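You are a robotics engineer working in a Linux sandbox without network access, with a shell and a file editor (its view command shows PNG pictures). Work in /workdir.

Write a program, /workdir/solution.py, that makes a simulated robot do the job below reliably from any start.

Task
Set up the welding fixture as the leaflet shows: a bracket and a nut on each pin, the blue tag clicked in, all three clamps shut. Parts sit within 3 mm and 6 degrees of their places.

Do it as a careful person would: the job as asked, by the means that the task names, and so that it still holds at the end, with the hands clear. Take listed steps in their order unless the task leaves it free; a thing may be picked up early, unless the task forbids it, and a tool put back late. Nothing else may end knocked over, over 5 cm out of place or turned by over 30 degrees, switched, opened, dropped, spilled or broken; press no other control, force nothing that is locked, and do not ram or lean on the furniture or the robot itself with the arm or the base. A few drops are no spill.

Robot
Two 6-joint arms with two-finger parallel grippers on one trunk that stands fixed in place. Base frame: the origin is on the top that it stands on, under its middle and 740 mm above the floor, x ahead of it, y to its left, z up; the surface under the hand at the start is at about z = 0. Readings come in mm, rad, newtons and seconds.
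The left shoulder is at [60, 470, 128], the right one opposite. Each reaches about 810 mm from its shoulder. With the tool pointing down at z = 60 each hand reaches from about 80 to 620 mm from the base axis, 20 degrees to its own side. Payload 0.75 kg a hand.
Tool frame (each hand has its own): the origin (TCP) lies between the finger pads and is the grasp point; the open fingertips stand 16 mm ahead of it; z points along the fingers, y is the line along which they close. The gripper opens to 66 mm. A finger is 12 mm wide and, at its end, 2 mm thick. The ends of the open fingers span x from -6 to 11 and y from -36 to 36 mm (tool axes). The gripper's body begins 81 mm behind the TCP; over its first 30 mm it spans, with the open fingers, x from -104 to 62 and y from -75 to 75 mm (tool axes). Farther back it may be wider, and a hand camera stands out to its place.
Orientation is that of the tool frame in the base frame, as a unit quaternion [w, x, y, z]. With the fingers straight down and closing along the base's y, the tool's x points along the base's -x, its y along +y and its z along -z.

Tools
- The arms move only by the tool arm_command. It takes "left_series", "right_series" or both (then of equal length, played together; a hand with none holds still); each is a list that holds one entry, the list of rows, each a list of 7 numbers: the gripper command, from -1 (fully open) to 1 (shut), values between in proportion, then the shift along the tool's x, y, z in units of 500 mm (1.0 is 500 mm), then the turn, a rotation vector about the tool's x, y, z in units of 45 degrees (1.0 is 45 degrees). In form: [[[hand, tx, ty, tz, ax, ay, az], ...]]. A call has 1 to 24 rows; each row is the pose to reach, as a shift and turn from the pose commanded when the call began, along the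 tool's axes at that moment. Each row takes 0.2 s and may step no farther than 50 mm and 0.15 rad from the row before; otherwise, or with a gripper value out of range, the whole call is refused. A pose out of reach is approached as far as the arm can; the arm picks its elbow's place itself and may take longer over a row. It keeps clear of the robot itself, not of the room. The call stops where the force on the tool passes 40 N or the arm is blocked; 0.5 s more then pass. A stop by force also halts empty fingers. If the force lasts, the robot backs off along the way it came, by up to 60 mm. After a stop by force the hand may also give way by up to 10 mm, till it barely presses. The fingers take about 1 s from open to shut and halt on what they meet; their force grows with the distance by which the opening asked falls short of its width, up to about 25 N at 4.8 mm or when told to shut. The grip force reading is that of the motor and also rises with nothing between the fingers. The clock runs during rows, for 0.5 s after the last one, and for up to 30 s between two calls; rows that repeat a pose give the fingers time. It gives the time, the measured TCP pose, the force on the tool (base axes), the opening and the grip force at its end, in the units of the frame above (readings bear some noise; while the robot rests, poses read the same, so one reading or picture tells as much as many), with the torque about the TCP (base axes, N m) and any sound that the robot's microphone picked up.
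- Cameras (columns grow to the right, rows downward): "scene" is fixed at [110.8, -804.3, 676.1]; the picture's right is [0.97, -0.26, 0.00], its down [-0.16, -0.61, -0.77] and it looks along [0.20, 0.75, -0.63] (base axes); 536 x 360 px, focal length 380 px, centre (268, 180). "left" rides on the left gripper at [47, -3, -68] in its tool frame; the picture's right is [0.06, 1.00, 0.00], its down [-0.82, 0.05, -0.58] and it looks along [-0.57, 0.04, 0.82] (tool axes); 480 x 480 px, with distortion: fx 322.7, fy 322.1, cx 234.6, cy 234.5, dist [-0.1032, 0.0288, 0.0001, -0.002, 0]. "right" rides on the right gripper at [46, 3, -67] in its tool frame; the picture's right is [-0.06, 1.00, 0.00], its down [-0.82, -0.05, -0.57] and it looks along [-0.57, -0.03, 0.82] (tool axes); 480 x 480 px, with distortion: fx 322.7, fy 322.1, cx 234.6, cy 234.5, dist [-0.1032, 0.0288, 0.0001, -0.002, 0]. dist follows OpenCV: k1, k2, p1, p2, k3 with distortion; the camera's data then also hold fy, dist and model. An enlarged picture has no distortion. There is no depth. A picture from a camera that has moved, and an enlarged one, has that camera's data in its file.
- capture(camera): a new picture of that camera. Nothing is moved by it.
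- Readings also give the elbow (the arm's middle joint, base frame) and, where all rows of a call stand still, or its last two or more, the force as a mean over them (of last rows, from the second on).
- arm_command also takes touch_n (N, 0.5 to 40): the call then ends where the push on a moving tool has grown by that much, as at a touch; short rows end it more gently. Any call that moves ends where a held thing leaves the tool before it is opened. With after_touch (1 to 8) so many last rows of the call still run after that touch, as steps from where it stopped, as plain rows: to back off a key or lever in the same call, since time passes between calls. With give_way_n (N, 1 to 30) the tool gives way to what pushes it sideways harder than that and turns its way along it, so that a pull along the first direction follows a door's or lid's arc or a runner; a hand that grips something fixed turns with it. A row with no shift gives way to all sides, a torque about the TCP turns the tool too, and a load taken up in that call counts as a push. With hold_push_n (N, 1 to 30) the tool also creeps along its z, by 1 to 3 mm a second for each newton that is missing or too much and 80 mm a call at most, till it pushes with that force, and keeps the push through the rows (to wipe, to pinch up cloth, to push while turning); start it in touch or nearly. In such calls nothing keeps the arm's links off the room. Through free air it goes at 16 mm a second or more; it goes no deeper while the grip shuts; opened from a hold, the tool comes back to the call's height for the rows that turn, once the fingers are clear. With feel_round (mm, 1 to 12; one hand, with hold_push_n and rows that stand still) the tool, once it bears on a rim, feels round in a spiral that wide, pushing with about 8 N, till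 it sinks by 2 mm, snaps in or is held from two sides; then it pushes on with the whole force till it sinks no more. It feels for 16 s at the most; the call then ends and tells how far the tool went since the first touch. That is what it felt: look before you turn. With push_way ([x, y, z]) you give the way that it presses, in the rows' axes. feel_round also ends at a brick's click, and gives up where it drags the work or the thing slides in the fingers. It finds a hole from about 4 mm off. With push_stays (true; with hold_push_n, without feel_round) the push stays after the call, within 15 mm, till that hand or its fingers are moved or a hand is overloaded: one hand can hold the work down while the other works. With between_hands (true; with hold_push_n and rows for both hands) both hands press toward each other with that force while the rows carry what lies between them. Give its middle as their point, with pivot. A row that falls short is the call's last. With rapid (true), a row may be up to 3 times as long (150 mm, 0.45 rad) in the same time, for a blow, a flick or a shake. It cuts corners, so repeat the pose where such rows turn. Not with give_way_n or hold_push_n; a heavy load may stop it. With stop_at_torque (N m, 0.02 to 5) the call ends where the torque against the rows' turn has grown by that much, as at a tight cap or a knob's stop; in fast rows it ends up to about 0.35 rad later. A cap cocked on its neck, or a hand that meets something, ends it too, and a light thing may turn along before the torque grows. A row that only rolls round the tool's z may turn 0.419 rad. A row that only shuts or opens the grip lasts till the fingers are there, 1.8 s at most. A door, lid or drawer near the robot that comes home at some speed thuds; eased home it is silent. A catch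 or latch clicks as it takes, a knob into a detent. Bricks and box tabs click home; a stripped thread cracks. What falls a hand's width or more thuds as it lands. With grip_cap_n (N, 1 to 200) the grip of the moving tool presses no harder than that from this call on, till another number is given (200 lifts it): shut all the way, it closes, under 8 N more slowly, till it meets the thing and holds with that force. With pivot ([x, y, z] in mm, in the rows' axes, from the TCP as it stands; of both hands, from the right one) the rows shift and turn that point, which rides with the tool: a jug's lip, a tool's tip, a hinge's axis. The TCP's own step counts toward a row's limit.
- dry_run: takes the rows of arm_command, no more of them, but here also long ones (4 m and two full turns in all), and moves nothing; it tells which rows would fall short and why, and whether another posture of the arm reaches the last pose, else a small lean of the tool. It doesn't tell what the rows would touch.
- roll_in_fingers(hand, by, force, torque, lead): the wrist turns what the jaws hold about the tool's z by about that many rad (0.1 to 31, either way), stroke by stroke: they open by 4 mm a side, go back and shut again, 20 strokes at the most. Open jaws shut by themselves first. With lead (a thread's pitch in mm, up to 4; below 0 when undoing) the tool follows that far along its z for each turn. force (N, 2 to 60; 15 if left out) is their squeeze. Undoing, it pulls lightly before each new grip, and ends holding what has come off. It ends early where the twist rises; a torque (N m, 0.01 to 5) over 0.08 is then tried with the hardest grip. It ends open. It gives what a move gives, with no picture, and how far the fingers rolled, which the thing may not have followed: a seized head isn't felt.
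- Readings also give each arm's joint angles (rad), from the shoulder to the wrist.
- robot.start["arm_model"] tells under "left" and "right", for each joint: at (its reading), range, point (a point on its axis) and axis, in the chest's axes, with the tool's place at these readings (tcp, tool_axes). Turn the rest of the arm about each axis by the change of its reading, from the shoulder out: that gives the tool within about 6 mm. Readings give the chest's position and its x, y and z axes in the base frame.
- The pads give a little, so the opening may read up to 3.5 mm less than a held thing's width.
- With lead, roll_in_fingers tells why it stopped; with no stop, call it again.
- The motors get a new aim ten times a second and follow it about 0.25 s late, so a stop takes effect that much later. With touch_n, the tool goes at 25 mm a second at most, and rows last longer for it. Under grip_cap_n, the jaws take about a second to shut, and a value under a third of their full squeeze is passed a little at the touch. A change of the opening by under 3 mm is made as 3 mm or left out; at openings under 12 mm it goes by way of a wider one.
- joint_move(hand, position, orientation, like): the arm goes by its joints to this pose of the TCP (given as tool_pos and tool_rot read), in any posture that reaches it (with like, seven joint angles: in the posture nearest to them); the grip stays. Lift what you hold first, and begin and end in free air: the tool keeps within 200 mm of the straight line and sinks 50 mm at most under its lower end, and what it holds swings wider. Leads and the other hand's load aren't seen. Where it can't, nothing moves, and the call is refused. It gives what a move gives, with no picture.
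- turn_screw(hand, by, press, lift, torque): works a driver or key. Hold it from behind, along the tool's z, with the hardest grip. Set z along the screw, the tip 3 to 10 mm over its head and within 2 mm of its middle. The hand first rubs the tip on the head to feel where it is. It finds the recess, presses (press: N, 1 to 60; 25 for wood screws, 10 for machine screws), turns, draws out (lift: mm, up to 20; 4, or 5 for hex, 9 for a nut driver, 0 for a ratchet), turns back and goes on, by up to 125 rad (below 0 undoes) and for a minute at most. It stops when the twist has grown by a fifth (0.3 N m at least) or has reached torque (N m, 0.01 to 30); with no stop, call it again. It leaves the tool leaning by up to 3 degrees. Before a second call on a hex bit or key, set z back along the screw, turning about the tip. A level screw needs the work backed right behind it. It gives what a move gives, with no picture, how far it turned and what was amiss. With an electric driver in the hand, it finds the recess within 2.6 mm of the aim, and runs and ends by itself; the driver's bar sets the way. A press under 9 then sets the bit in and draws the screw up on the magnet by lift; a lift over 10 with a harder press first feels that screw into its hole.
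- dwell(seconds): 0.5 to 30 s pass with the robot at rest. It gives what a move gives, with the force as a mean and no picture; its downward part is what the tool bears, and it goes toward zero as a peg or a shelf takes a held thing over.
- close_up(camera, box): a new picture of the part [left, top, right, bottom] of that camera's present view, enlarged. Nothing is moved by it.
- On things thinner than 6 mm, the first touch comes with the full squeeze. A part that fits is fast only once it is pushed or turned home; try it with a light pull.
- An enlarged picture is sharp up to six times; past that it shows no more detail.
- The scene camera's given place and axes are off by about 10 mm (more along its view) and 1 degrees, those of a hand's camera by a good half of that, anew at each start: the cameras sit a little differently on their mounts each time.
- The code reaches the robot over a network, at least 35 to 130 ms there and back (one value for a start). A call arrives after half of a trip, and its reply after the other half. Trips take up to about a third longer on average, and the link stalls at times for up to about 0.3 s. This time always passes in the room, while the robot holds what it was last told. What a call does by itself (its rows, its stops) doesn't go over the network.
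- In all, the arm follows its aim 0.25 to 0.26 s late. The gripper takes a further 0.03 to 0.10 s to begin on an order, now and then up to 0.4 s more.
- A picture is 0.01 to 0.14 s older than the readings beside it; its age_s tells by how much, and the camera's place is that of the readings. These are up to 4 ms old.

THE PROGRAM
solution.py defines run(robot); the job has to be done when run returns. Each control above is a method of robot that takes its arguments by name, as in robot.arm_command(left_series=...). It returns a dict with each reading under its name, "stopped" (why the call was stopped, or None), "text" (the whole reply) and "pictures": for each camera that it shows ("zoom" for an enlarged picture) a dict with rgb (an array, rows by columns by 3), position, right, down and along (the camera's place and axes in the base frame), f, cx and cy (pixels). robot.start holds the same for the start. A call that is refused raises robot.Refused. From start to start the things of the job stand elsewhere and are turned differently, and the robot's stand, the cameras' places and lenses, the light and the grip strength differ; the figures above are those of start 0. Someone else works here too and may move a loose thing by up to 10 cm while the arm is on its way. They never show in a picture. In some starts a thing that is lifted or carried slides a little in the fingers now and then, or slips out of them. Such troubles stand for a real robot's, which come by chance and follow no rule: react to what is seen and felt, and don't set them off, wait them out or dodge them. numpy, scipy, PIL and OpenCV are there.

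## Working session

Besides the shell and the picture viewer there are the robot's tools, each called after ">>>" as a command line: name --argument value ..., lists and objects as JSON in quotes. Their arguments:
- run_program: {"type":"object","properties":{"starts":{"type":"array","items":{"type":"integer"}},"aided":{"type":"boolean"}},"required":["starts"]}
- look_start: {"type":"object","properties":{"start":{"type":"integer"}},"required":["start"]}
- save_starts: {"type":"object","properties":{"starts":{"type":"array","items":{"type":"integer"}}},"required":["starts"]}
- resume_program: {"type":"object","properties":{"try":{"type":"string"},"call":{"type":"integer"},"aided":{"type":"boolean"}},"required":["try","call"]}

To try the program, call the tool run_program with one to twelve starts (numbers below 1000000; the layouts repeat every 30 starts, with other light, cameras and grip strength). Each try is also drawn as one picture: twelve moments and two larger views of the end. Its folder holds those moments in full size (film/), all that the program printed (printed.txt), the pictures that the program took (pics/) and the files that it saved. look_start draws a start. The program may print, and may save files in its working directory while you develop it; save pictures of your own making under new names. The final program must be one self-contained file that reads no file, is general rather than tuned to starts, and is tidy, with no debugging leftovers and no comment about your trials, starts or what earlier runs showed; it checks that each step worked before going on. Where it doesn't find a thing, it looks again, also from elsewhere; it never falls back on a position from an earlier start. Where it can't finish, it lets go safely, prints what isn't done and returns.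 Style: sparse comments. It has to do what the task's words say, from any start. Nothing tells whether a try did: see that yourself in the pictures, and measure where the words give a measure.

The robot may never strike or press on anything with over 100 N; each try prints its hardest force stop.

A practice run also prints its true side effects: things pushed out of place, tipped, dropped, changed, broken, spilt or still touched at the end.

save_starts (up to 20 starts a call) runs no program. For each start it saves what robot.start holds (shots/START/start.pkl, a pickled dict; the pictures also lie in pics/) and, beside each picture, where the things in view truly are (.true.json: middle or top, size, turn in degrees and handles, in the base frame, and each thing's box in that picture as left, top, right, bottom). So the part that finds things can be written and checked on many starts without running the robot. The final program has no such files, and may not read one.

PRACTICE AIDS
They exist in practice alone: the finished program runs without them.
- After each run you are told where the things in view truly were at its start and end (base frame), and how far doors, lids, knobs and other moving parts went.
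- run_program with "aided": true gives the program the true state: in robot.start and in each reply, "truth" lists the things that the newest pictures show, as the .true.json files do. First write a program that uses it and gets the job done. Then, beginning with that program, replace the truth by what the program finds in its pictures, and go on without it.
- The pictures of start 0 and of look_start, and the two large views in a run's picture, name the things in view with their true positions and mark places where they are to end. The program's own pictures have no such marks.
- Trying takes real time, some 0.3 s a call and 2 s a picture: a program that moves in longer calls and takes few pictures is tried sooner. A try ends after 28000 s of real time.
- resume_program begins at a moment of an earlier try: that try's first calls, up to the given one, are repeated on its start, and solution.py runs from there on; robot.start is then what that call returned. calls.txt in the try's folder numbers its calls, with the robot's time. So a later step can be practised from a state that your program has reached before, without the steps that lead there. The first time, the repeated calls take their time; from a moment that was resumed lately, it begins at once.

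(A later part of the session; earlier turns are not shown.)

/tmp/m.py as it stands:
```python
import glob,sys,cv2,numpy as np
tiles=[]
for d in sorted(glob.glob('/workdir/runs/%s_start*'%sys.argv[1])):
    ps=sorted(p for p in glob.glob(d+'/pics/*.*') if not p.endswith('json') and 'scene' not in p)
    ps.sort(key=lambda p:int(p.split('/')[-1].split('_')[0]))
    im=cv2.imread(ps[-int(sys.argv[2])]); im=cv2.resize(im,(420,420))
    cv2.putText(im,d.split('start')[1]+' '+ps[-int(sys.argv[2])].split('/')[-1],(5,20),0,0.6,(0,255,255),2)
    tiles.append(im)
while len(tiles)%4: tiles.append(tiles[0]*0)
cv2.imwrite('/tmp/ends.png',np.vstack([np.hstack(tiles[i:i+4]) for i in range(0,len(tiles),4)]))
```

```bash
cd /workdir; ls; python3 /tmp/m.py 069 1; ls -la /tmp/ends.png; ls runs/069_start1028; ls runs/069_start1028/film; ls runs/069_start1028/pics | tail -20
```

```text
dev
final_064.py
final_067.py
pics
runs
shots
solution.py
src
src_041
src_bak_1315
src_bak_1400
src_bak_1730
src_bak_1850
start0
v
-rw-r--r-- 1 agent agent 3066083 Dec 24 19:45 /tmp/ends.png
calls.txt
film
film.png
pics
printed.txt
solution.py
00_0s.png
01_40s.png
02_77s.png
03_122s.png
04_179s.png
05_262s.png
06_401s.png
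07_550s.png
08_713s.png
09_835s.png
10_978s.png
11_1104s.png
872_right.json
872_right.png
875_zoom.json
875_zoom.png
878_zoom.json
878_zoom.png
884_zoom.json
884_zoom.png
887_zoom.json
887_zoom.png
896_zoom.json
896_zoom.png
920_right.json
920_right.png
944_right.json
944_right.png
968_right.json
968_right.png
972_right.json
972_right.png
```

View /tmp/ends.png

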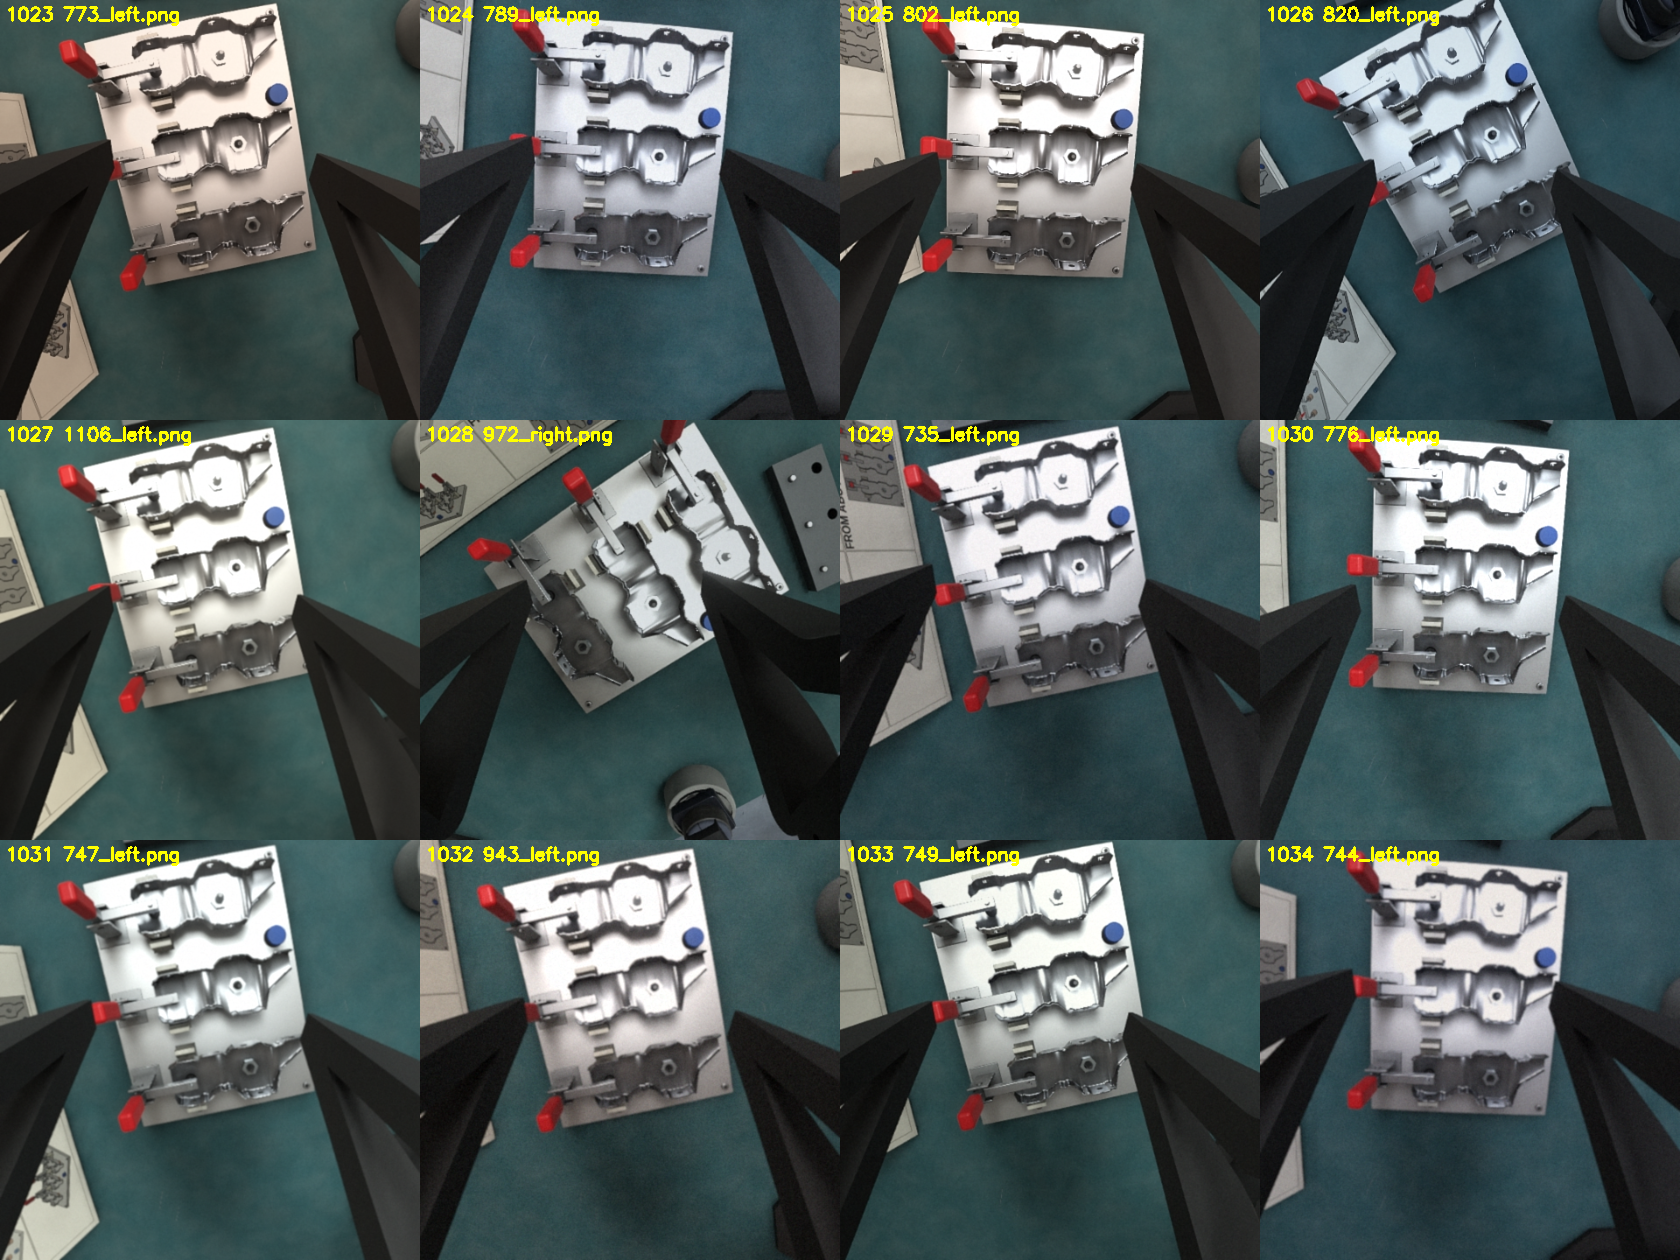

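View /workdir/runs/069_start1028/film.png

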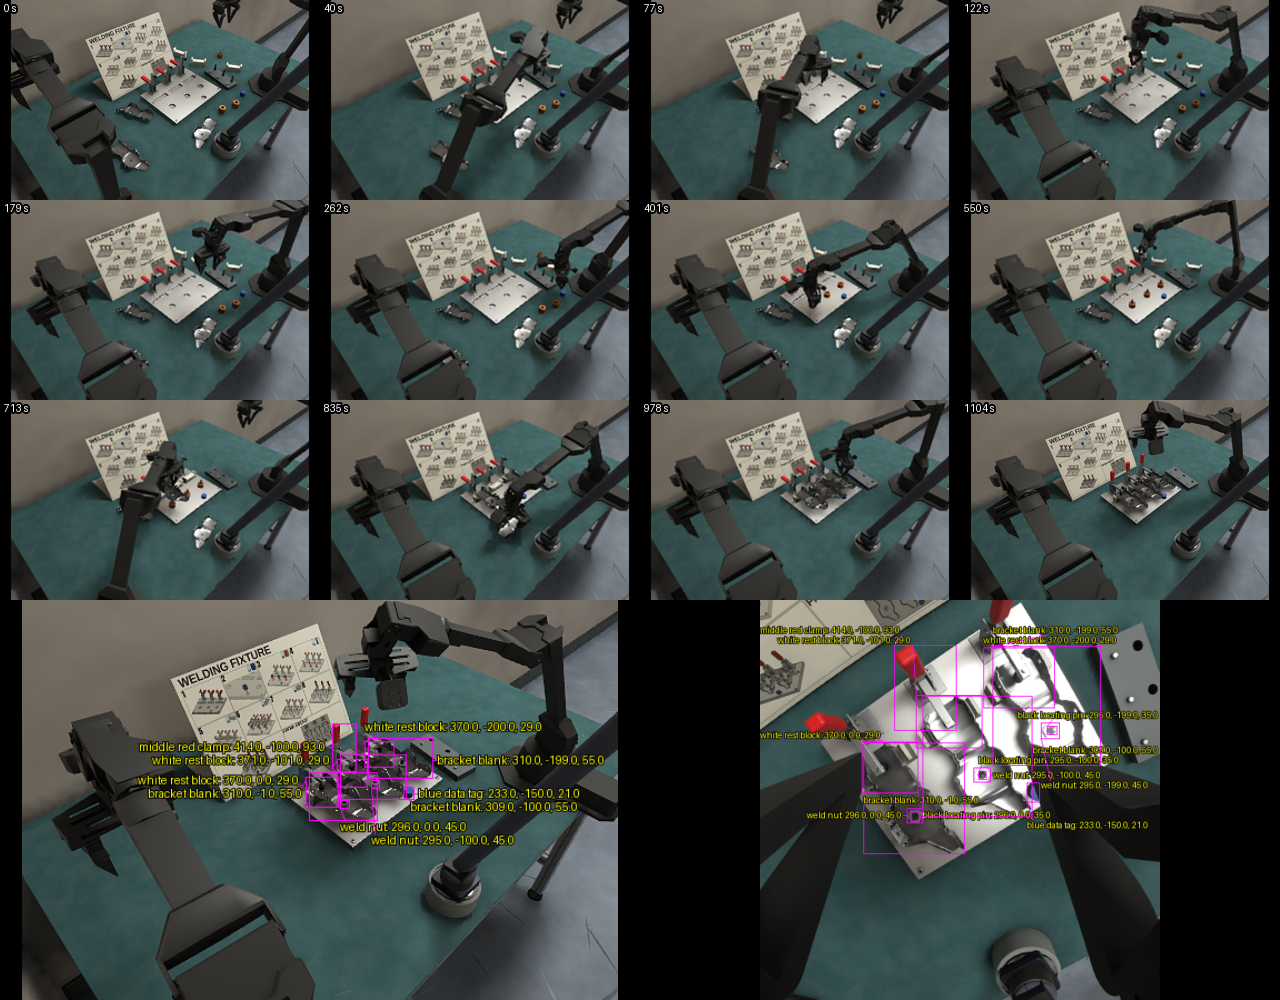

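```bash
cd /workdir; cat /tmp/m.py; cat runs/069_start1028/printed.txt; echo ------; cat runs/069_start1025/printed.txt; cmp solution.py runs/069_start1028/solution.py && echo same
```

```text
import glob,sys,cv2,numpy as np
tiles=[]
for d in sorted(glob.glob('/workdir/runs/%s_start*'%sys.argv[1])):
    ps=sorted(p for p in glob.glob(d+'/pics/*.*') if not p.endswith('json') and 'scene' not in p)
    ps.sort(key=lambda p:int(p.split('/')[-1].split('_')[0]))
    im=cv2.imread(ps[-int(sys.argv[2])]); im=cv2.resize(im,(420,420))
    cv2.putText(im,d.split('start')[1]+' '+ps[-int(sys.argv[2])].split('/')[-1],(5,20),0,0.6,(0,255,255),2)
    tiles.append(im)
while len(tiles)%4: tiles.append(tiles[0]*0)
cv2.imwrite('/tmp/ends.png',np.vstack([np.hstack(tiles[i:i+4]) for i in range(0,len(tiles),4)]))
trouble: stopped in row 7 (left hand): the held thing left the tool; the commanded pose is now the measured one
The fixture is set up.
------
The fixture is set up.
same
```

```bash
cd /workdir; for d in runs/069_start*; do echo "== $d"; cat $d/printed.txt; grep -n -i -E "force on the tool|passed 40|blocked|thud|left the tool|40 N" $d/calls.txt | cut -c1-260 | head; done; head -5 runs/069_start1025/calls.txt | cut -c1-300
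```

```text
== runs/069_start1023
The fixture is set up.
== runs/069_start1024
trouble: the electrode is not where it was
The fixture is set up.
== runs/069_start1025
The fixture is set up.
== runs/069_start1026
The fixture is set up.
== runs/069_start1027
trouble: the block is not where it was
The fixture is set up.
== runs/069_start1028
trouble: stopped in row 7 (left hand): the held thing left the tool; the commanded pose is now the measured one
The fixture is set up.
== runs/069_start1029
The fixture is set up.
== runs/069_start1030
trouble: the block has slid too far in the fingers
The fixture is set up.
== runs/069_start1031
trouble: stopped in row 6 (left hand): the held thing left the tool; the commanded pose is now the measured one
trouble: the block is not where it was
The fixture is set up.
== runs/069_start1032
The fixture is set up.
== runs/069_start1033
The fixture is set up.
== runs/069_start1034
The fixture is set up.
1 0.8 s joint_move
2 3.3 s arm_command
3 4.1 s joint_move
4 6.5 s arm_command
5 9.8 s arm_command
```

>>> run_program --starts '[1035,1036,1037,1038,1039,1040,1041,1042,1043,1044,1045,1046]'

```text
start 1035: the program ran to its end; ended at 1289 s after 996 calls; force stops 0; side effects: none; picture: runs/070_start1035/film.png
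truly, at the start (base frame, mm): copper electrode middle [137.0, -191.0, 15.0], turned 147.0 degrees; black locating pin middle [243.0, -247.0, 31.0], turned -83.0 degrees; white rest block middle [223.0, -422.0, 21.0], turned -1.0 degrees; bracket blank middle [90.0, 280.0, 17.0], turned -139.0 degrees; weld nut middle [239.0, -211.0, 24.0], turned -83.0 degrees; copper electrode middle [435.0, -251.0, 15.0], turned 12.0 degrees; black locating pin middle [302.0, -240.0, 31.0], turned -83.0 degrees; white rest block middle [585.0, -334.0, 21.0], turned -2.0 degrees; bracket blank middle [327.0, 290.0, 17.0], turned -88.0 degrees; weld nut middle [298.0, -204.0, 24.0], turned -83.0 degrees; copper electrode middle [165.0, -359.0, 15.0], turned 32.0 degrees; black locating pin middle [362.0, -232.0, 31.0], turned -83.0 degrees; white rest block middle [376.0, -360.0, 21.0], turned -69.0 degrees; bracket blank middle [480.0, 365.0, 17.0], turned -173.0 degrees; weld nut middle [358.0, -197.0, 24.0], turned -83.0 degrees; blue data tag middle [493.0, -66.0, 13.0], turned -129.0 degrees
truly, at the end (base frame, mm): black locating pin middle [296.0, -100.0, 35.0], turned -75.0 degrees; white rest block middle [370.0, -100.0, 29.0], turned -90.0 degrees; bracket blank middle [311.0, -100.0, 55.0], turned 179.0 degrees; weld nut middle [296.0, -100.0, 45.0], turned -90.0 degrees; black locating pin middle [295.0, 1.0, 35.0], turned -44.0 degrees; white rest block middle [370.0, 100.0, 29.0], turned 90.0 degrees; bracket blank middle [310.0, 1.0, 55.0], turned 179.0 degrees; weld nut middle [296.0, 2.0, 45.0], turned -90.0 degrees; black locating pin middle [296.0, 100.0, 35.0], turned -46.0 degrees; white rest block middle [370.0, 0.0, 29.0], turned -90.0 degrees; bracket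 blank middle [310.0, 99.0, 55.0], turned 180.0 degrees; weld nut middle [295.0, 100.0, 45.0], turned 151.0 degrees; blue data tag middle [233.0, -50.0, 21.0], turned -120.0 degrees; middle red clamp middle [414.0, 0.0, 93.0], turned to -0.0 degrees (shut 0.0, open 90.0); left red clamp middle [414.0, 100.0, 93.0], turned to -0.0 degrees (shut 0.0, open 90.0); right red clamp middle [414.0, -100.0, 93.0], turned to 0.0 degrees (shut 0.0, open 90.0)
truly, parts that move: left red clamp turns from 0 (shut) to 90 (open) degrees: 90 at the start, -0 to 90 on the way, -0 at the end; middle red clamp turns from 0 (shut) to 90 (open) degrees: 90 at the start, -0 to 90 on the way, -0 at the end; right red clamp turns from 0 (shut) to 90 (open) degrees: 90 at the start, 0 to 90 on the way, 0 at the end
trouble: stopped in row 7 (right hand): the held thing left the tool; the commanded pose is now the measured one
trouble: stopped in row 7 (left hand): the held thing left the tool; the commanded pose is now the measured one
trouble: the nut has slid too far in the fingers
The fixture is set up.

start 1036: the program ran to its end; ended at 1194 s after 816 calls; force stops 0; side effects: none; picture: runs/070_start1036/film.png
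truly, at the start (base frame, mm): copper electrode middle [385.0, -113.0, 15.0], turned 2.0 degrees; white rest block middle [130.0, -214.0, 21.0], turned 4.0 degrees; bracket blank middle [222.0, 470.0, 17.0], turned 74.0 degrees; copper electrode middle [550.0, -226.0, 15.0], turned -108.0 degrees; black locating pin middle [246.0, -161.0, 31.0], turned -91.0 degrees; white rest block middle [398.0, -189.0, 21.0], turned 16.0 degrees; bracket blank middle [337.0, 420.0, 17.0], turned -89.0 degrees; weld nut middle [247.0, -125.0, 24.0], turned -91.0 degrees; copper electrode middle [134.0, 11.0, 15.0], turned 180.0 degrees; black locating pin middle [306.0, -162.0, 31.0], turned -91.0 degrees; white rest block middle [264.0, -371.0, 21.0], turned -161.0 degrees; bracket blank middle [482.0, 495.0, 17.0], turned 122.0 degrees; weld nut middle [307.0, -126.0, 24.0], turned -91.0 degrees; blue data tag middle [418.0, -362.0, 13.0], turned 84.0 degrees; middle red clamp middle [454.0, 100.0, 79.0], turned to 90.0 degrees (shut 0.0, open 90.0); right red clamp middle [454.0, 0.0, 79.0], turned to 90.0 degrees (shut 0.0, open 90.0)
truly, at the end (base frame, mm): black locating pin middle [295.0, 199.0, 35.0], turned -30.0 degrees; white rest block middle [370.0, 101.0, 29.0], turned -90.0 degrees; bracket blank middle [309.0, 101.0, 55.0], turned 179.0 degrees; weld nut middle [296.0, 198.0, 45.0], turned -151.0 degrees; black locating pin middle [295.0, 101.0, 35.0], turned -75.0 degrees; white rest block middle [370.0, 200.0, 29.0], turned 90.0 degrees; bracket blank middle [310.0, -1.0, 55.0], turned 180.0 degrees; weld nut middle [295.0, 100.0, 45.0], turned -150.0 degrees; black locating pin middle [295.0, 0.0, 35.0], turned -91.0 degrees; white rest block middle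 [370.0, 0.0, 29.0], turned 90.0 degrees; bracket blank middle [310.0, 199.0, 55.0], turned 180.0 degrees; weld nut middle [295.0, 0.0, 45.0], turned -90.0 degrees; blue data tag middle [233.0, 50.0, 21.0], turned 144.0 degrees; middle red clamp middle [414.0, 100.0, 93.0], turned to 0.0 degrees (shut 0.0, open 90.0); left red clamp middle [414.0, 200.0, 93.0], turned to 0.0 degrees (shut 0.0, open 90.0); right red clamp middle [414.0, 0.0, 93.0], turned to 0.1 degrees (shut 0.0, open 90.0)
truly, parts that move: middle red clamp turns from 0 (shut) to 90 (open) degrees: 90 at the start, 0 to 90 on the way, 0 at the end; right red clamp turns from 0 (shut) to 90 (open) degrees: 90 at the start, 0.1 to 90 on the way, 0.1 at the end; left red clamp turns from 0 (shut) to 90 (open) degrees: 90 at the start, 0 to 90 on the way, 0 at the end
The fixture is set up.

start 1037: the program ran to its end; ended at 1199 s after 750 calls; force stops 0; side effects: none; picture: runs/070_start1037/film.png
truly, at the start (base frame, mm): copper electrode middle [360.0, -466.0, 15.0], turned 110.0 degrees; black locating pin middle [148.0, -214.0, 31.0], turned -86.0 degrees; white rest block middle [487.0, -266.0, 21.0], turned 75.0 degrees; bracket blank middle [251.0, 345.0, 17.0], turned -90.0 degrees; weld nut middle [146.0, -178.0, 24.0], turned -86.0 degrees; copper electrode middle [445.0, -363.0, 15.0], turned 122.0 degrees; black locating pin middle [208.0, -210.0, 31.0], turned -86.0 degrees; white rest block middle [390.0, -239.0, 21.0], turned 59.0 degrees; bracket blank middle [77.0, 193.0, 17.0], turned -79.0 degrees; weld nut middle [206.0, -174.0, 24.0], turned -86.0 degrees; copper electrode middle [223.0, -424.0, 15.0], turned 58.0 degrees; black locating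 pin middle [268.0, -206.0, 31.0], turned -86.0 degrees; white rest block middle [270.0, -302.0, 21.0], turned 15.0 degrees; bracket blank middle [360.0, 390.0, 17.0], turned 110.0 degrees; weld nut middle [266.0, -170.0, 24.0], turned -86.0 degrees; blue data tag middle [279.0, -388.0, 13.0], turned 27.0 degrees
truly, at the end (base frame, mm): black locating pin middle [295.0, -49.0, 35.0], turned -108.0 degrees; white rest block middle [370.0, 50.0, 29.0], turned -90.0 degrees; bracket blank middle [309.0, 51.0, 55.0], turned 179.0 degrees; weld nut middle [296.0, -49.0, 45.0], turned -90.0 degrees; black locating pin middle [295.0, 51.0, 35.0], turned -91.0 degrees; white rest block middle [370.0, 150.0, 29.0], turned 90.0 degrees; bracket blank middle [309.0, -49.0, 55.0], turned 180.0 degrees; weld nut middle [295.0, 52.0, 45.0], turned -30.0 degrees; black locating pin middle [296.0, 151.0, 35.0], turned -29.0 degrees; white rest block middle [370.0, -49.0, 29.0], turned -90.0 degrees; bracket blank middle [311.0, 152.0, 55.0], turned 180.0 degrees; weld nut middle [296.0, 150.0, 45.0], turned -90.0 degrees; blue data tag middle [233.0, 0.0, 21.0], turned 87.0 degrees; middle red clamp middle [414.0, 50.0, 93.0], turned to -0.0 degrees (shut 0.0, open 90.0); left red clamp middle [414.0, 150.0, 93.0], turned to 0.1 degrees (shut 0.0, open 90.0); right red clamp middle [414.0, -50.0, 93.0], turned to -0.0 degrees (shut 0.0, open 90.0)
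truly, parts that move: middle red clamp turns from 0 (shut) to 90 (open) degrees: -0 at the start, -0 to -0 on the way, -0 at the end; left red clamp turns from 0 (shut) to 90 (open) degrees: 0.1 at the start, 0.1 to 0.1 on the way, 0.1 at the end; right red clamp turns from 0 (shut) to 90 (open) degrees: -0 at the start, -0 to -0 on the way, -0 at the end
trouble: stopped in row 15 (left hand): the held thing left the tool; the commanded pose is now the measured one
trouble: the bracket lies another way
The fixture is set up.

start 1038: the program ran to its end; ended at 1317 s after 723 calls; force stops 0; side effects: none; picture: runs/070_start1038/film.png
truly, at the start (base frame, mm): copper electrode middle [170.0, -169.0, 15.0], turned 2.0 degrees; black locating pin middle [268.0, -207.0, 31.0], turned -94.0 degrees; white rest block middle [50.0, -212.0, 21.0], turned -19.0 degrees; bracket blank middle [65.0, 153.0, 17.0], turned -115.0 degrees; weld nut middle [270.0, -172.0, 24.0], turned -94.0 degrees; copper electrode middle [456.0, -213.0, 15.0], turned 150.0 degrees; black locating pin middle [328.0, -212.0, 31.0], turned -94.0 degrees; white rest block middle [374.0, -428.0, 21.0], turned -85.0 degrees; bracket blank middle [342.0, 358.0, 17.0], turned -97.0 degrees; weld nut middle [330.0, -176.0, 24.0], turned -94.0 degrees; copper electrode middle [478.0, -15.0, 15.0], turned -7.0 degrees; black locating pin middle [387.0, -216.0, 31.0], turned -94.0 degrees; white rest block middle [406.0, -356.0, 21.0], turned 180.0 degrees; bracket blank middle [464.0, 340.0, 17.0], turned 92.0 degrees; weld nut middle [390.0, -180.0, 24.0], turned -94.0 degrees; blue data tag middle [474.0, -145.0, 13.0], turned 61.0 degrees
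truly, at the end (base frame, mm): black locating pin middle [295.0, 151.0, 35.0], turned 57.0 degrees; white rest block middle [370.0, 150.0, 29.0], turned -90.0 degrees; bracket blank middle [311.0, -49.0, 55.0], turned 179.0 degrees; weld nut middle [295.0, 152.0, 45.0], turned -89.0 degrees; black locating pin middle [295.0, 50.0, 35.0], turned -75.0 degrees; white rest block middle [371.0, -50.0, 29.0], turned 90.0 degrees; bracket blank middle [310.0, 50.0, 55.0], turned -180.0 degrees; weld nut middle [296.0, 51.0, 45.0], turned -30.0 degrees; black locating pin middle [296.0, -49.0, 35.0], turned -71.0 degrees; white rest block middle [371.0, 50.0, 29.0], turned 90.0 degrees; bracket blank middle [310.0, 150.0, 55.0], turned 180.0 degrees; weld nut middle [297.0, -49.0, 45.0], turned -90.0 degrees; blue data tag middle [233.0, 0.0, 21.0], turned 88.0 degrees; middle red clamp middle [414.0, 50.0, 93.0], turned to 0.2 degrees (shut 0.0, open 90.0); left red clamp middle [414.0, 150.0, 93.0], turned to 0.0 degrees (shut 0.0, open 90.0); right red clamp middle [414.0, -50.0, 93.0], turned to 0.0 degrees (shut 0.0, open 90.0)
truly, parts that move: right red clamp turns from 0 (shut) to 90 (open) degrees: 90 at the start, -0 to 90 on the way, 0 at the end; middle red clamp turns from 0 (shut) to 90 (open) degrees: 90 at the start, 0.2 to 90 on the way, 0.2 at the end; left red clamp turns from 0 (shut) to 90 (open) degrees: 90 at the start, 0 to 90 on the way, 0 at the end
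trouble: the block has slid too far in the fingers
The fixture is set up.

start 1039: the program ran to its end; ended at 1305 s after 885 calls; force stops 0; side effects: none; picture: runs/070_start1039/film.png
truly, at the start (base frame, mm): copper electrode middle [229.0, -319.0, 15.0], turned 162.0 degrees; black locating pin middle [250.0, -250.0, 31.0], turned -76.0 degrees; white rest block middle [-26.0, -111.0, 21.0], turned 175.0 degrees; bracket blank middle [140.0, 280.0, 17.0], turned 33.0 degrees; weld nut middle [241.0, -216.0, 24.0], turned -76.0 degrees; copper electrode middle [434.0, -111.0, 15.0], turned -125.0 degrees; black locating pin middle [308.0, -236.0, 31.0], turned -76.0 degrees; white rest block middle [407.0, -330.0, 21.0], turned -27.0 degrees; bracket blank middle [299.0, 312.0, 17.0], turned -87.0 degrees; weld nut middle [300.0, -201.0, 24.0], turned -76.0 degrees; copper electrode middle [529.0, -192.0, 15.0], turned -176.0 degrees; black locating pin middle [367.0, -221.0, 31.0], turned -76.0 degrees; white rest block middle [118.0, -327.0, 21.0], turned 124.0 degrees; bracket blank middle [388.0, 382.0, 17.0], turned -91.0 degrees; weld nut middle [358.0, -186.0, 24.0], turned -76.0 degrees; blue data tag middle [100.0, -93.0, 13.0], turned -166.0 degrees
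truly, at the end (base frame, mm): black locating pin middle [244.0, -50.0, 35.0], turned -58.0 degrees; white rest block middle [321.0, 150.0, 29.0], turned -90.0 degrees; bracket blank middle [259.0, -50.0, 55.0], turned 180.0 degrees; weld nut middle [244.0, -49.0, 45.0], turned -90.0 degrees; black locating pin middle [245.0, 50.0, 35.0], turned 91.0 degrees; white rest block middle [320.0, -50.0, 29.0], turned -90.0 degrees; bracket blank middle [260.0, 150.0, 55.0], turned 179.0 degrees; weld nut middle [246.0, 50.0, 45.0], turned 30.0 degrees; black locating pin middle [246.0, 151.0, 35.0], turned -15.0 degrees; white rest block middle [321.0, 50.0, 29.0], turned -90.0 degrees; bracket blank middle [260.0, 49.0, 55.0], turned 179.0 degrees; weld nut middle [247.0, 150.0, 45.0], turned -149.0 degrees; blue data tag middle [183.0, 0.0, 21.0], turned 178.0 degrees; middle red clamp middle [364.0, 50.0, 93.0], turned to 0.0 degrees (shut 0.0, open 90.0); left red clamp middle [364.0, 150.0, 93.0], turned to 0.0 degrees (shut 0.0, open 90.0); right red clamp middle [364.0, -50.0, 93.0], turned to -0.0 degrees (shut 0.0, open 90.0)
truly, parts that move: middle red clamp turns from 0 (shut) to 90 (open) degrees: 90 at the start, 0 to 90 on the way, 0 at the end; right red clamp turns from 0 (shut) to 90 (open) degrees: 90 at the start, -0 to 90 on the way, -0 at the end; left red clamp turns from 0 (shut) to 90 (open) degrees: 90 at the start, 0 to 90 on the way, 0 at the end
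trouble: the block is not where it was
trouble: the bracket is not where it was
The fixture is set up.

start 1040: the program ran to its end; ended at 1125 s after 857 calls; force stops 0; side effects: none; picture: runs/070_start1040/film.png
truly, at the start (base frame, mm): copper electrode middle [85.0, -286.0, 15.0], turned -123.0 degrees; black locating pin middle [251.0, -251.0, 31.0], turned -88.0 degrees; white rest block middle [284.0, -360.0, 21.0], turned 151.0 degrees; bracket blank middle [110.0, 184.0, 17.0], turned 81.0 degrees; weld nut middle [250.0, -215.0, 24.0], turned -88.0 degrees; copper electrode middle [74.0, -105.0, 15.0], turned 61.0 degrees; black locating pin middle [311.0, -248.0, 31.0], turned -88.0 degrees; white rest block middle [514.0, -276.0, 21.0], turned 7.0 degrees; bracket blank middle [329.0, 344.0, 17.0], turned 93.0 degrees; weld nut middle [310.0, -212.0, 24.0], turned -88.0 degrees; copper electrode middle [475.0, -493.0, 15.0], turned -151.0 degrees; black locating pin middle [371.0, -246.0, 31.0], turned -88.0 degrees; white rest block middle [524.0, -389.0, 21.0], turned -164.0 degrees; bracket blank middle [586.0, 353.0, 17.0], turned 105.0 degrees; weld nut middle [370.0, -210.0, 24.0], turned -88.0 degrees; blue data tag middle [466.0, -203.0, 13.0], turned -36.0 degrees
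truly, at the end (base frame, mm): black locating pin middle [295.0, -99.0, 35.0], turned -75.0 degrees; white rest block middle [370.0, 0.0, 29.0], turned 90.0 degrees; bracket blank middle [310.0, -98.0, 55.0], turned 179.0 degrees; weld nut middle [295.0, -97.0, 45.0], turned -90.0 degrees; black locating pin middle [295.0, 0.0, 35.0], turned -75.0 degrees; white rest block middle [370.0, 100.0, 29.0], turned 90.0 degrees; bracket blank middle [310.0, 0.0, 55.0], turned 179.0 degrees; weld nut middle [295.0, 0.0, 45.0], turned -90.0 degrees; black locating pin middle [296.0, 101.0, 35.0], turned -45.0 degrees; white rest block middle [370.0, -100.0, 29.0], turned -90.0 degrees; bracket blank middle [311.0, 101.0, 55.0], turned 180.0 degrees; weld nut middle [297.0, 101.0, 45.0], turned -30.0 degrees; blue data tag middle [233.0, -50.0, 21.0], turned 9.0 degrees; middle red clamp middle [414.0, 0.0, 93.0], turned to -0.0 degrees (shut 0.0, open 90.0); left red clamp middle [414.0, 100.0, 93.0], turned to 0.1 degrees (shut 0.0, open 90.0); right red clamp middle [414.0, -100.0, 93.0], turned to 0.0 degrees (shut 0.0, open 90.0)
truly, parts that move: middle red clamp turns from 0 (shut) to 90 (open) degrees: 90 at the start, -0 to 90 on the way, -0 at the end; left red clamp turns from 0 (shut) to 90 (open) degrees: 90 at the start, 0.1 to 90 on the way, 0.1 at the end; right red clamp turns from 0 (shut) to 90 (open) degrees: 90 at the start, 0 to 90 on the way, 0 at the end
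The fixture is set up.

start 1041: the program ran to its end; ended at 1295 s after 794 calls; force stops 0; side effects: none; picture: runs/070_start1041/film.png
truly, at the start (base frame, mm): copper electrode middle [407.0, -254.0, 15.0], turned -99.0 degrees; white rest block middle [340.0, -488.0, 21.0], turned 141.0 degrees; bracket blank middle [51.0, 316.0, 17.0], turned 44.0 degrees; copper electrode middle [325.0, -393.0, 15.0], turned 46.0 degrees; white rest block middle [59.0, -230.0, 21.0], turned -80.0 degrees; bracket blank middle [228.0, 239.0, 17.0], turned -102.0 degrees; copper electrode middle [194.0, -393.0, 15.0], turned 82.0 degrees; white rest block middle [424.0, -350.0, 21.0], turned 44.0 degrees; bracket blank middle [453.0, 249.0, 17.0], turned 118.0 degrees; pin and nut holder middle [267.0, -289.0, 13.0], turned -79.0 degrees; right red clamp middle [404.0, -150.0, 79.0], turned to 90.0 degrees (shut 0.0, open 90.0); leaflet middle [597.0, -104.0, 133.0], turned -89.0 degrees; middle red clamp middle [404.0, -50.0, 79.0], turned to 90.0 degrees (shut 0.0, open 90.0); left red clamp middle [404.0, 50.0, 79.0], turned to 90.0 degrees (shut 0.0, open 90.0)
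truly, at the end (base frame, mm): black locating pin middle [245.0, -149.0, 35.0], turned -60.0 degrees; white rest block middle [321.0, -150.0, 29.0], turned -90.0 degrees; bracket blank middle [259.0, 50.0, 55.0], turned 180.0 degrees; weld nut middle [246.0, -148.0, 45.0], turned -90.0 degrees; black locating pin middle [245.0, -49.0, 35.0], turned -60.0 degrees; white rest block middle [321.0, 51.0, 29.0], turned 90.0 degrees; bracket blank middle [259.0, -149.0, 55.0], turned 179.0 degrees; weld nut middle [245.0, -48.0, 45.0], turned -90.0 degrees; black locating pin middle [245.0, 50.0, 35.0], turned 179.0 degrees; white rest block middle [320.0, -50.0, 29.0], turned -90.0 degrees; bracket blank middle [259.0, -49.0, 55.0], turned 180.0 degrees; weld nut middle [245.0, 51.0, 45.0], turned -150.0 degrees; blue data tag middle [183.0, -100.0, 21.0], turned 165.0 degrees; middle red clamp middle [364.0, -50.0, 93.0], turned to 0.0 degrees (shut 0.0, open 90.0); left red clamp middle [364.0, 50.0, 93.0], turned to 0.0 degrees (shut 0.0, open 90.0); right red clamp middle [364.0, -150.0, 93.0], turned to 0.0 degrees (shut 0.0, open 90.0)
truly, parts that move: right red clamp turns from 0 (shut) to 90 (open) degrees: 90 at the start, 0 to 90 on the way, 0 at the end; middle red clamp turns from 0 (shut) to 90 (open) degrees: 90 at the start, 0 to 90 on the way, 0 at the end; left red clamp turns from 0 (shut) to 90 (open) degrees: 90 at the start, 0 to 90 on the way, 0 at the end
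trouble: the bracket has slid too far in the fingers
trouble: there is no place to set the bracket down
trouble: there is no place to set the bracket down
trouble: there is no place to set the bracket down
The fixture is set up.

start 1042: the program ran to its end; ended at 1159 s after 655 calls; force stops 0; side effects: none; picture: runs/070_start1042/film.png
truly, at the start (base frame, mm): copper electrode middle [125.0, -86.0, 15.0], turned 136.0 degrees; black locating pin middle [225.0, -239.0, 31.0], turned -119.0 degrees; white rest block middle [600.0, -300.0, 21.0], turned -24.0 degrees; bracket blank middle [160.0, 235.0, 17.0], turned -2.0 degrees; weld nut middle [243.0, -208.0, 24.0], turned -119.0 degrees; copper electrode middle [288.0, -462.0, 15.0], turned -106.0 degrees; black locating pin middle [278.0, -268.0, 31.0], turned -119.0 degrees; white rest block middle [153.0, -259.0, 21.0], turned 95.0 degrees; bracket blank middle [380.0, 360.0, 17.0], turned -173.0 degrees; weld nut middle [295.0, -237.0, 24.0], turned -119.0 degrees; copper electrode middle [494.0, -273.0, 15.0], turned -8.0 degrees; black locating pin middle [330.0, -298.0, 31.0], turned -119.0 degrees; white rest block middle [366.0, -461.0, 21.0], turned -60.0 degrees; bracket blank middle [474.0, 206.0, 17.0], turned -67.0 degrees; weld nut middle [348.0, -266.0, 24.0], turned -119.0 degrees; blue data tag middle [522.0, -13.0, 13.0], turned 117.0 degrees
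truly, at the end (base frame, mm): black locating pin middle [295.0, 99.0, 35.0], turned -109.0 degrees; white rest block middle [370.0, 0.0, 29.0], turned 90.0 degrees; bracket blank middle [309.0, -1.0, 55.0], turned 179.0 degrees; weld nut middle [294.0, 100.0, 45.0], turned 152.0 degrees; black locating pin middle [295.0, -1.0, 35.0], turned -106.0 degrees; white rest block middle [369.0, 101.0, 29.0], turned -90.0 degrees; bracket blank middle [309.0, 99.0, 55.0], turned -178.0 degrees; weld nut middle [296.0, -1.0, 45.0], turned -90.0 degrees; black locating pin middle [295.0, -99.0, 35.0], turned -90.0 degrees; white rest block middle [369.0, -100.0, 29.0], turned -90.0 degrees; bracket blank middle [309.0, -100.0, 55.0], turned 179.0 degrees; weld nut middle [296.0, -100.0, 45.0], turned -90.0 degrees; blue data tag middle [233.0, -50.0, 21.0], turned -45.0 degrees; middle red clamp middle [414.0, 0.0, 93.0], turned to -0.0 degrees (shut 0.0, open 90.0); left red clamp middle [414.0, 100.0, 93.0], turned to 0.0 degrees (shut 0.0, open 90.0); right red clamp middle [414.0, -100.0, 93.0], turned to 0.1 degrees (shut 0.0, open 90.0)
truly, parts that move: middle red clamp turns from 0 (shut) to 90 (open) degrees: -0 at the start, -0 to -0 on the way, -0 at the end; left red clamp turns from 0 (shut) to 90 (open) degrees: 0 at the start, 0 to 0 on the way, 0 at the end; right red clamp turns from 0 (shut) to 90 (open) degrees: 0.1 at the start, 0.1 to 0.1 on the way, 0.1 at the end
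The fixture is set up.

start 1043: the program ran to its end; ended at 1226 s after 1045 calls; force stops 0; side effects: none; picture: runs/070_start1043/film.png
truly, at the start (base frame, mm): copper electrode middle [172.0, -385.0, 15.0], turned -90.0 degrees; black locating pin middle [240.0, -269.0, 31.0], turned -80.0 degrees; white rest block middle [42.0, -326.0, 21.0], turned -139.0 degrees; bracket blank middle [194.0, 298.0, 17.0], turned 115.0 degrees; copper electrode middle [370.0, -88.0, 15.0], turned 102.0 degrees; black locating pin middle [299.0, -259.0, 31.0], turned -80.0 degrees; white rest block middle [230.0, -526.0, 21.0], turned 85.0 degrees; bracket blank middle [0.0, 186.0, 17.0], turned -139.0 degrees; copper electrode middle [-23.0, -111.0, 15.0], turned 37.0 degrees; white rest block middle [276.0, -338.0, 21.0], turned 10.0 degrees; bracket blank middle [439.0, 355.0, 17.0], turned 44.0 degrees; blue data tag middle [377.0, -359.0, 13.0], turned 71.0 degrees; pin and nut holder middle [296.0, -241.0, 13.0], turned -80.0 degrees; right red clamp middle [354.0, -100.0, 79.0], turned to 90.0 degrees (shut 0.0, open 90.0); left red clamp middle [354.0, 100.0, 79.0], turned to 90.0 degrees (shut 0.0, open 90.0); leaflet middle [525.0, -86.0, 133.0], turned -87.0 degrees
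truly, at the end (base frame, mm): black locating pin middle [196.0, -99.0, 35.0], turned -45.0 degrees; white rest block middle [270.0, 100.0, 29.0], turned 90.0 degrees; bracket blank middle [209.0, 0.0, 55.0], turned 180.0 degrees; weld nut middle [196.0, -98.0, 45.0], turned -91.0 degrees; black locating pin middle [195.0, 0.0, 35.0], turned -45.0 degrees; white rest block middle [270.0, -100.0, 29.0], turned -90.0 degrees; bracket blank middle [211.0, -99.0, 55.0], turned 180.0 degrees; weld nut middle [194.0, 1.0, 45.0], turned -90.0 degrees; black locating pin middle [195.0, 100.0, 35.0], turned -47.0 degrees; white rest block middle [270.0, 0.0, 29.0], turned -90.0 degrees; bracket blank middle [210.0, 99.0, 55.0], turned -180.0 degrees; weld nut middle [196.0, 100.0, 45.0], turned 151.0 degrees; blue data tag middle [133.0, -50.0, 21.0], turned 131.0 degrees; middle red clamp middle [314.0, 0.0, 93.0], turned to 0.0 degrees (shut 0.0, open 90.0); left red clamp middle [314.0, 100.0, 93.0], turned to 0.0 degrees (shut 0.0, open 90.0); right red clamp middle [314.0, -100.0, 93.0], turned to -0.0 degrees (shut 0.0, open 90.0)
truly, parts that move: right red clamp turns from 0 (shut) to 90 (open) degrees: 90 at the start, -0 to 90 on the way, -0 at the end; left red clamp turns from 0 (shut) to 90 (open) degrees: 90 at the start, 0 to 90 on the way, 0 at the end; middle red clamp turns from 0 (shut) to 90 (open) degrees: 90 at the start, 0 to 90 on the way, 0 at the end
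trouble: a pose is out of reach
trouble: the electrode is not where it was
The fixture is set up.

start 1044: the program ran to its end; ended at 1235 s after 697 calls; force stops 0; side effects: none; picture: runs/070_start1044/film.png
truly, at the start (base frame, mm): copper electrode middle [397.0, -200.0, 15.0], turned 53.0 degrees; black locating pin middle [190.0, -184.0, 31.0], turned -91.0 degrees; white rest block middle [35.0, -255.0, 21.0], turned -67.0 degrees; bracket blank middle [79.0, 263.0, 17.0], turned -73.0 degrees; weld nut middle [191.0, -148.0, 24.0], turned -91.0 degrees; copper electrode middle [475.0, -283.0, 15.0], turned 56.0 degrees; black locating pin middle [250.0, -185.0, 31.0], turned -91.0 degrees; white rest block middle [436.0, -119.0, 21.0], turned -87.0 degrees; bracket blank middle [303.0, 322.0, 17.0], turned -106.0 degrees; weld nut middle [251.0, -149.0, 24.0], turned -91.0 degrees; copper electrode middle [324.0, -245.0, 15.0], turned 67.0 degrees; black locating pin middle [310.0, -186.0, 31.0], turned -91.0 degrees; white rest block middle [393.0, -348.0, 21.0], turned 21.0 degrees; bracket blank middle [553.0, 347.0, 17.0], turned -38.0 degrees; weld nut middle [310.0, -150.0, 24.0], turned -91.0 degrees; blue data tag middle [291.0, -352.0, 13.0], turned -143.0 degrees
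truly, at the end (base frame, mm): black locating pin middle [246.0, 151.0, 35.0], turned -118.0 degrees; white rest block middle [320.0, 50.0, 29.0], turned 90.0 degrees; bracket blank middle [258.0, -49.0, 55.0], turned 179.0 degrees; weld nut middle [246.0, 150.0, 45.0], turned -150.0 degrees; black locating pin middle [244.0, 50.0, 35.0], turned 14.0 degrees; white rest block middle [320.0, 151.0, 29.0], turned -90.0 degrees; bracket blank middle [258.0, 50.0, 55.0], turned -180.0 degrees; weld nut middle [244.0, 51.0, 45.0], turned -91.0 degrees; black locating pin middle [244.0, -49.0, 35.0], turned -62.0 degrees; white rest block middle [320.0, -49.0, 29.0], turned -90.0 degrees; bracket blank middle [261.0, 150.0, 55.0], turned 180.0 degrees; weld nut middle [244.0, -49.0, 45.0], turned -30.0 degrees; blue data tag middle [183.0, 0.0, 21.0], turned -96.0 degrees; middle red clamp middle [364.0, 50.0, 93.0], turned to 0.0 degrees (shut 0.0, open 90.0); left red clamp middle [364.0, 150.0, 93.0], turned to -0.0 degrees (shut 0.0, open 90.0); right red clamp middle [364.0, -50.0, 93.0], turned to 0.0 degrees (shut 0.0, open 90.0)
truly, parts that move: middle red clamp turns from 0 (shut) to 90 (open) degrees: 0 at the start, 0 to 0 on the way, 0 at the end; left red clamp turns from 0 (shut) to 90 (open) degrees: -0 at the start, -0 to -0 on the way, -0 at the end; right red clamp turns from 0 (shut) to 90 (open) degrees: 0 at the start, 0 to 0 on the way, 0 at the end
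trouble: the block has slid too far in the fingers
The fixture is set up.

start 1045: the program ran to its end; ended at 1405 s after 1003 calls; force stops 0; side effects: none; picture: runs/070_start1045/film.png
truly, at the start (base frame, mm): copper electrode middle [568.0, -353.0, 15.0], turned 52.0 degrees; black locating pin middle [272.0, -246.0, 31.0], turned -92.0 degrees; white rest block middle [239.0, -478.0, 21.0], turned 92.0 degrees; bracket blank middle [165.0, 329.0, 17.0], turned 0.0 degrees; weld nut middle [273.0, -210.0, 24.0], turned -92.0 degrees; copper electrode middle [488.0, -209.0, 15.0], turned -111.0 degrees; black locating pin middle [332.0, -248.0, 31.0], turned -92.0 degrees; white rest block middle [179.0, -381.0, 21.0], turned 102.0 degrees; bracket blank middle [386.0, 312.0, 17.0], turned -85.0 degrees; weld nut middle [333.0, -212.0, 24.0], turned -92.0 degrees; copper electrode middle [448.0, -326.0, 15.0], turned 154.0 degrees; black locating pin middle [392.0, -250.0, 31.0], turned -92.0 degrees; white rest block middle [325.0, -488.0, 21.0], turned 45.0 degrees; bracket blank middle [529.0, 320.0, 17.0], turned 52.0 degrees; weld nut middle [393.0, -214.0, 24.0], turned -92.0 degrees; blue data tag middle [178.0, -299.0, 13.0], turned 24.0 degrees
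truly, at the end (base frame, mm): black locating pin middle [295.0, 100.0, 35.0], turned -75.0 degrees; white rest block middle [370.0, 0.0, 29.0], turned 90.0 degrees; bracket blank middle [310.0, 0.0, 55.0], turned 179.0 degrees; weld nut middle [294.0, 100.0, 45.0], turned 151.0 degrees; black locating pin middle [296.0, 1.0, 35.0], turned -75.0 degrees; white rest block middle [369.0, 101.0, 29.0], turned -90.0 degrees; bracket blank middle [309.0, -100.0, 55.0], turned 179.0 degrees; weld nut middle [296.0, 1.0, 45.0], turned -90.0 degrees; black locating pin middle [295.0, -99.0, 35.0], turned -60.0 degrees; white rest block middle [370.0, -100.0, 29.0], turned -90.0 degrees; bracket blank middle [309.0, 100.0, 55.0], turned -178.0 degrees; weld nut middle [295.0, -98.0, 45.0], turned -90.0 degrees; blue data tag middle [233.0, -50.0, 21.0], turned 39.0 degrees; middle red clamp middle [414.0, 0.0, 93.0], turned to 0.0 degrees (shut 0.0, open 90.0); left red clamp middle [414.0, 100.0, 93.0], turned to 0.0 degrees (shut 0.0, open 90.0); right red clamp middle [414.0, -100.0, 93.0], turned to 0.0 degrees (shut 0.0, open 90.0)
truly, parts that move: right red clamp turns from 0 (shut) to 90 (open) degrees: 90 at the start, 0 to 90 on the way, 0 at the end; middle red clamp turns from 0 (shut) to 90 (open) degrees: 90 at the start, 0 to 90 on the way, 0 at the end; left red clamp turns from 0 (shut) to 90 (open) degrees: 90 at the start, 0 to 90 on the way, 0 at the end
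trouble: stopped in row 12 (right hand): the held thing left the tool; the commanded pose is now the measured one
trouble: stopped in row 7 (right hand): the held thing left the tool; the commanded pose is now the measured one
The fixture is set up.

start 1046: the program ran to its end; ended at 1301 s after 921 calls; force stops 0; side effects: none; picture: runs/070_start1046/film.png
truly, at the start (base frame, mm): copper electrode middle [225.0, -311.0, 15.0], turned -14.0 degrees; black locating pin middle [160.0, -240.0, 31.0], turned -70.0 degrees; white rest block middle [283.0, -327.0, 21.0], turned -69.0 degrees; bracket blank middle [152.0, 291.0, 17.0], turned -46.0 degrees; weld nut middle [148.0, -206.0, 24.0], turned -70.0 degrees; copper electrode middle [219.0, -385.0, 15.0], turned 31.0 degrees; black locating pin middle [217.0, -219.0, 31.0], turned -70.0 degrees; white rest block middle [495.0, -189.0, 21.0], turned 65.0 degrees; bracket blank middle [361.0, 371.0, 17.0], turned -95.0 degrees; weld nut middle [204.0, -185.0, 24.0], turned -70.0 degrees; copper electrode middle [153.0, -342.0, 15.0], turned 11.0 degrees; black locating pin middle [273.0, -198.0, 31.0], turned -70.0 degrees; white rest block middle [442.0, -274.0, 21.0], turned -169.0 degrees; bracket blank middle [491.0, 217.0, 17.0], turned -97.0 degrees; weld nut middle [261.0, -165.0, 24.0], turned -70.0 degrees; blue data tag middle [405.0, -188.0, 13.0], turned 1.0 degrees
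truly, at the end (base frame, mm): black locating pin middle [295.0, -49.0, 35.0], turned -76.0 degrees; white rest block middle [370.0, -50.0, 29.0], turned 90.0 degrees; bracket blank middle [309.0, 52.0, 55.0], turned 180.0 degrees; weld nut middle [294.0, -49.0, 45.0], turned -90.0 degrees; black locating pin middle [295.0, 51.0, 35.0], turned -61.0 degrees; white rest block middle [370.0, 150.0, 29.0], turned 90.0 degrees; bracket blank middle [310.0, 150.0, 55.0], turned 179.0 degrees; weld nut middle [294.0, 52.0, 45.0], turned -30.0 degrees; black locating pin middle [295.0, 150.0, 35.0], turned 176.0 degrees; white rest block middle [369.0, 50.0, 29.0], turned 90.0 degrees; bracket blank middle [310.0, -50.0, 55.0], turned 179.0 degrees; weld nut middle [294.0, 151.0, 45.0], turned -90.0 degrees; blue data tag middle [233.0, 0.0, 21.0], turned 31.0 degrees; middle red clamp middle [414.0, 50.0, 93.0], turned to -0.0 degrees (shut 0.0, open 90.0); left red clamp middle [414.0, 150.0, 93.0], turned to 0.0 degrees (shut 0.0, open 90.0); right red clamp middle [414.0, -50.0, 93.0], turned to 0.0 degrees (shut 0.0, open 90.0)
truly, parts that move: middle red clamp turns from 0 (shut) to 90 (open) degrees: -0 at the start, -0 to -0 on the way, -0 at the end; left red clamp turns from 0 (shut) to 90 (open) degrees: 0 at the start, 0 to 0 on the way, 0 at the end; right red clamp turns from 0 (shut) to 90 (open) degrees: 0 at the start, 0 to 0 on the way, 0 at the end
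The fixture is set up.
```

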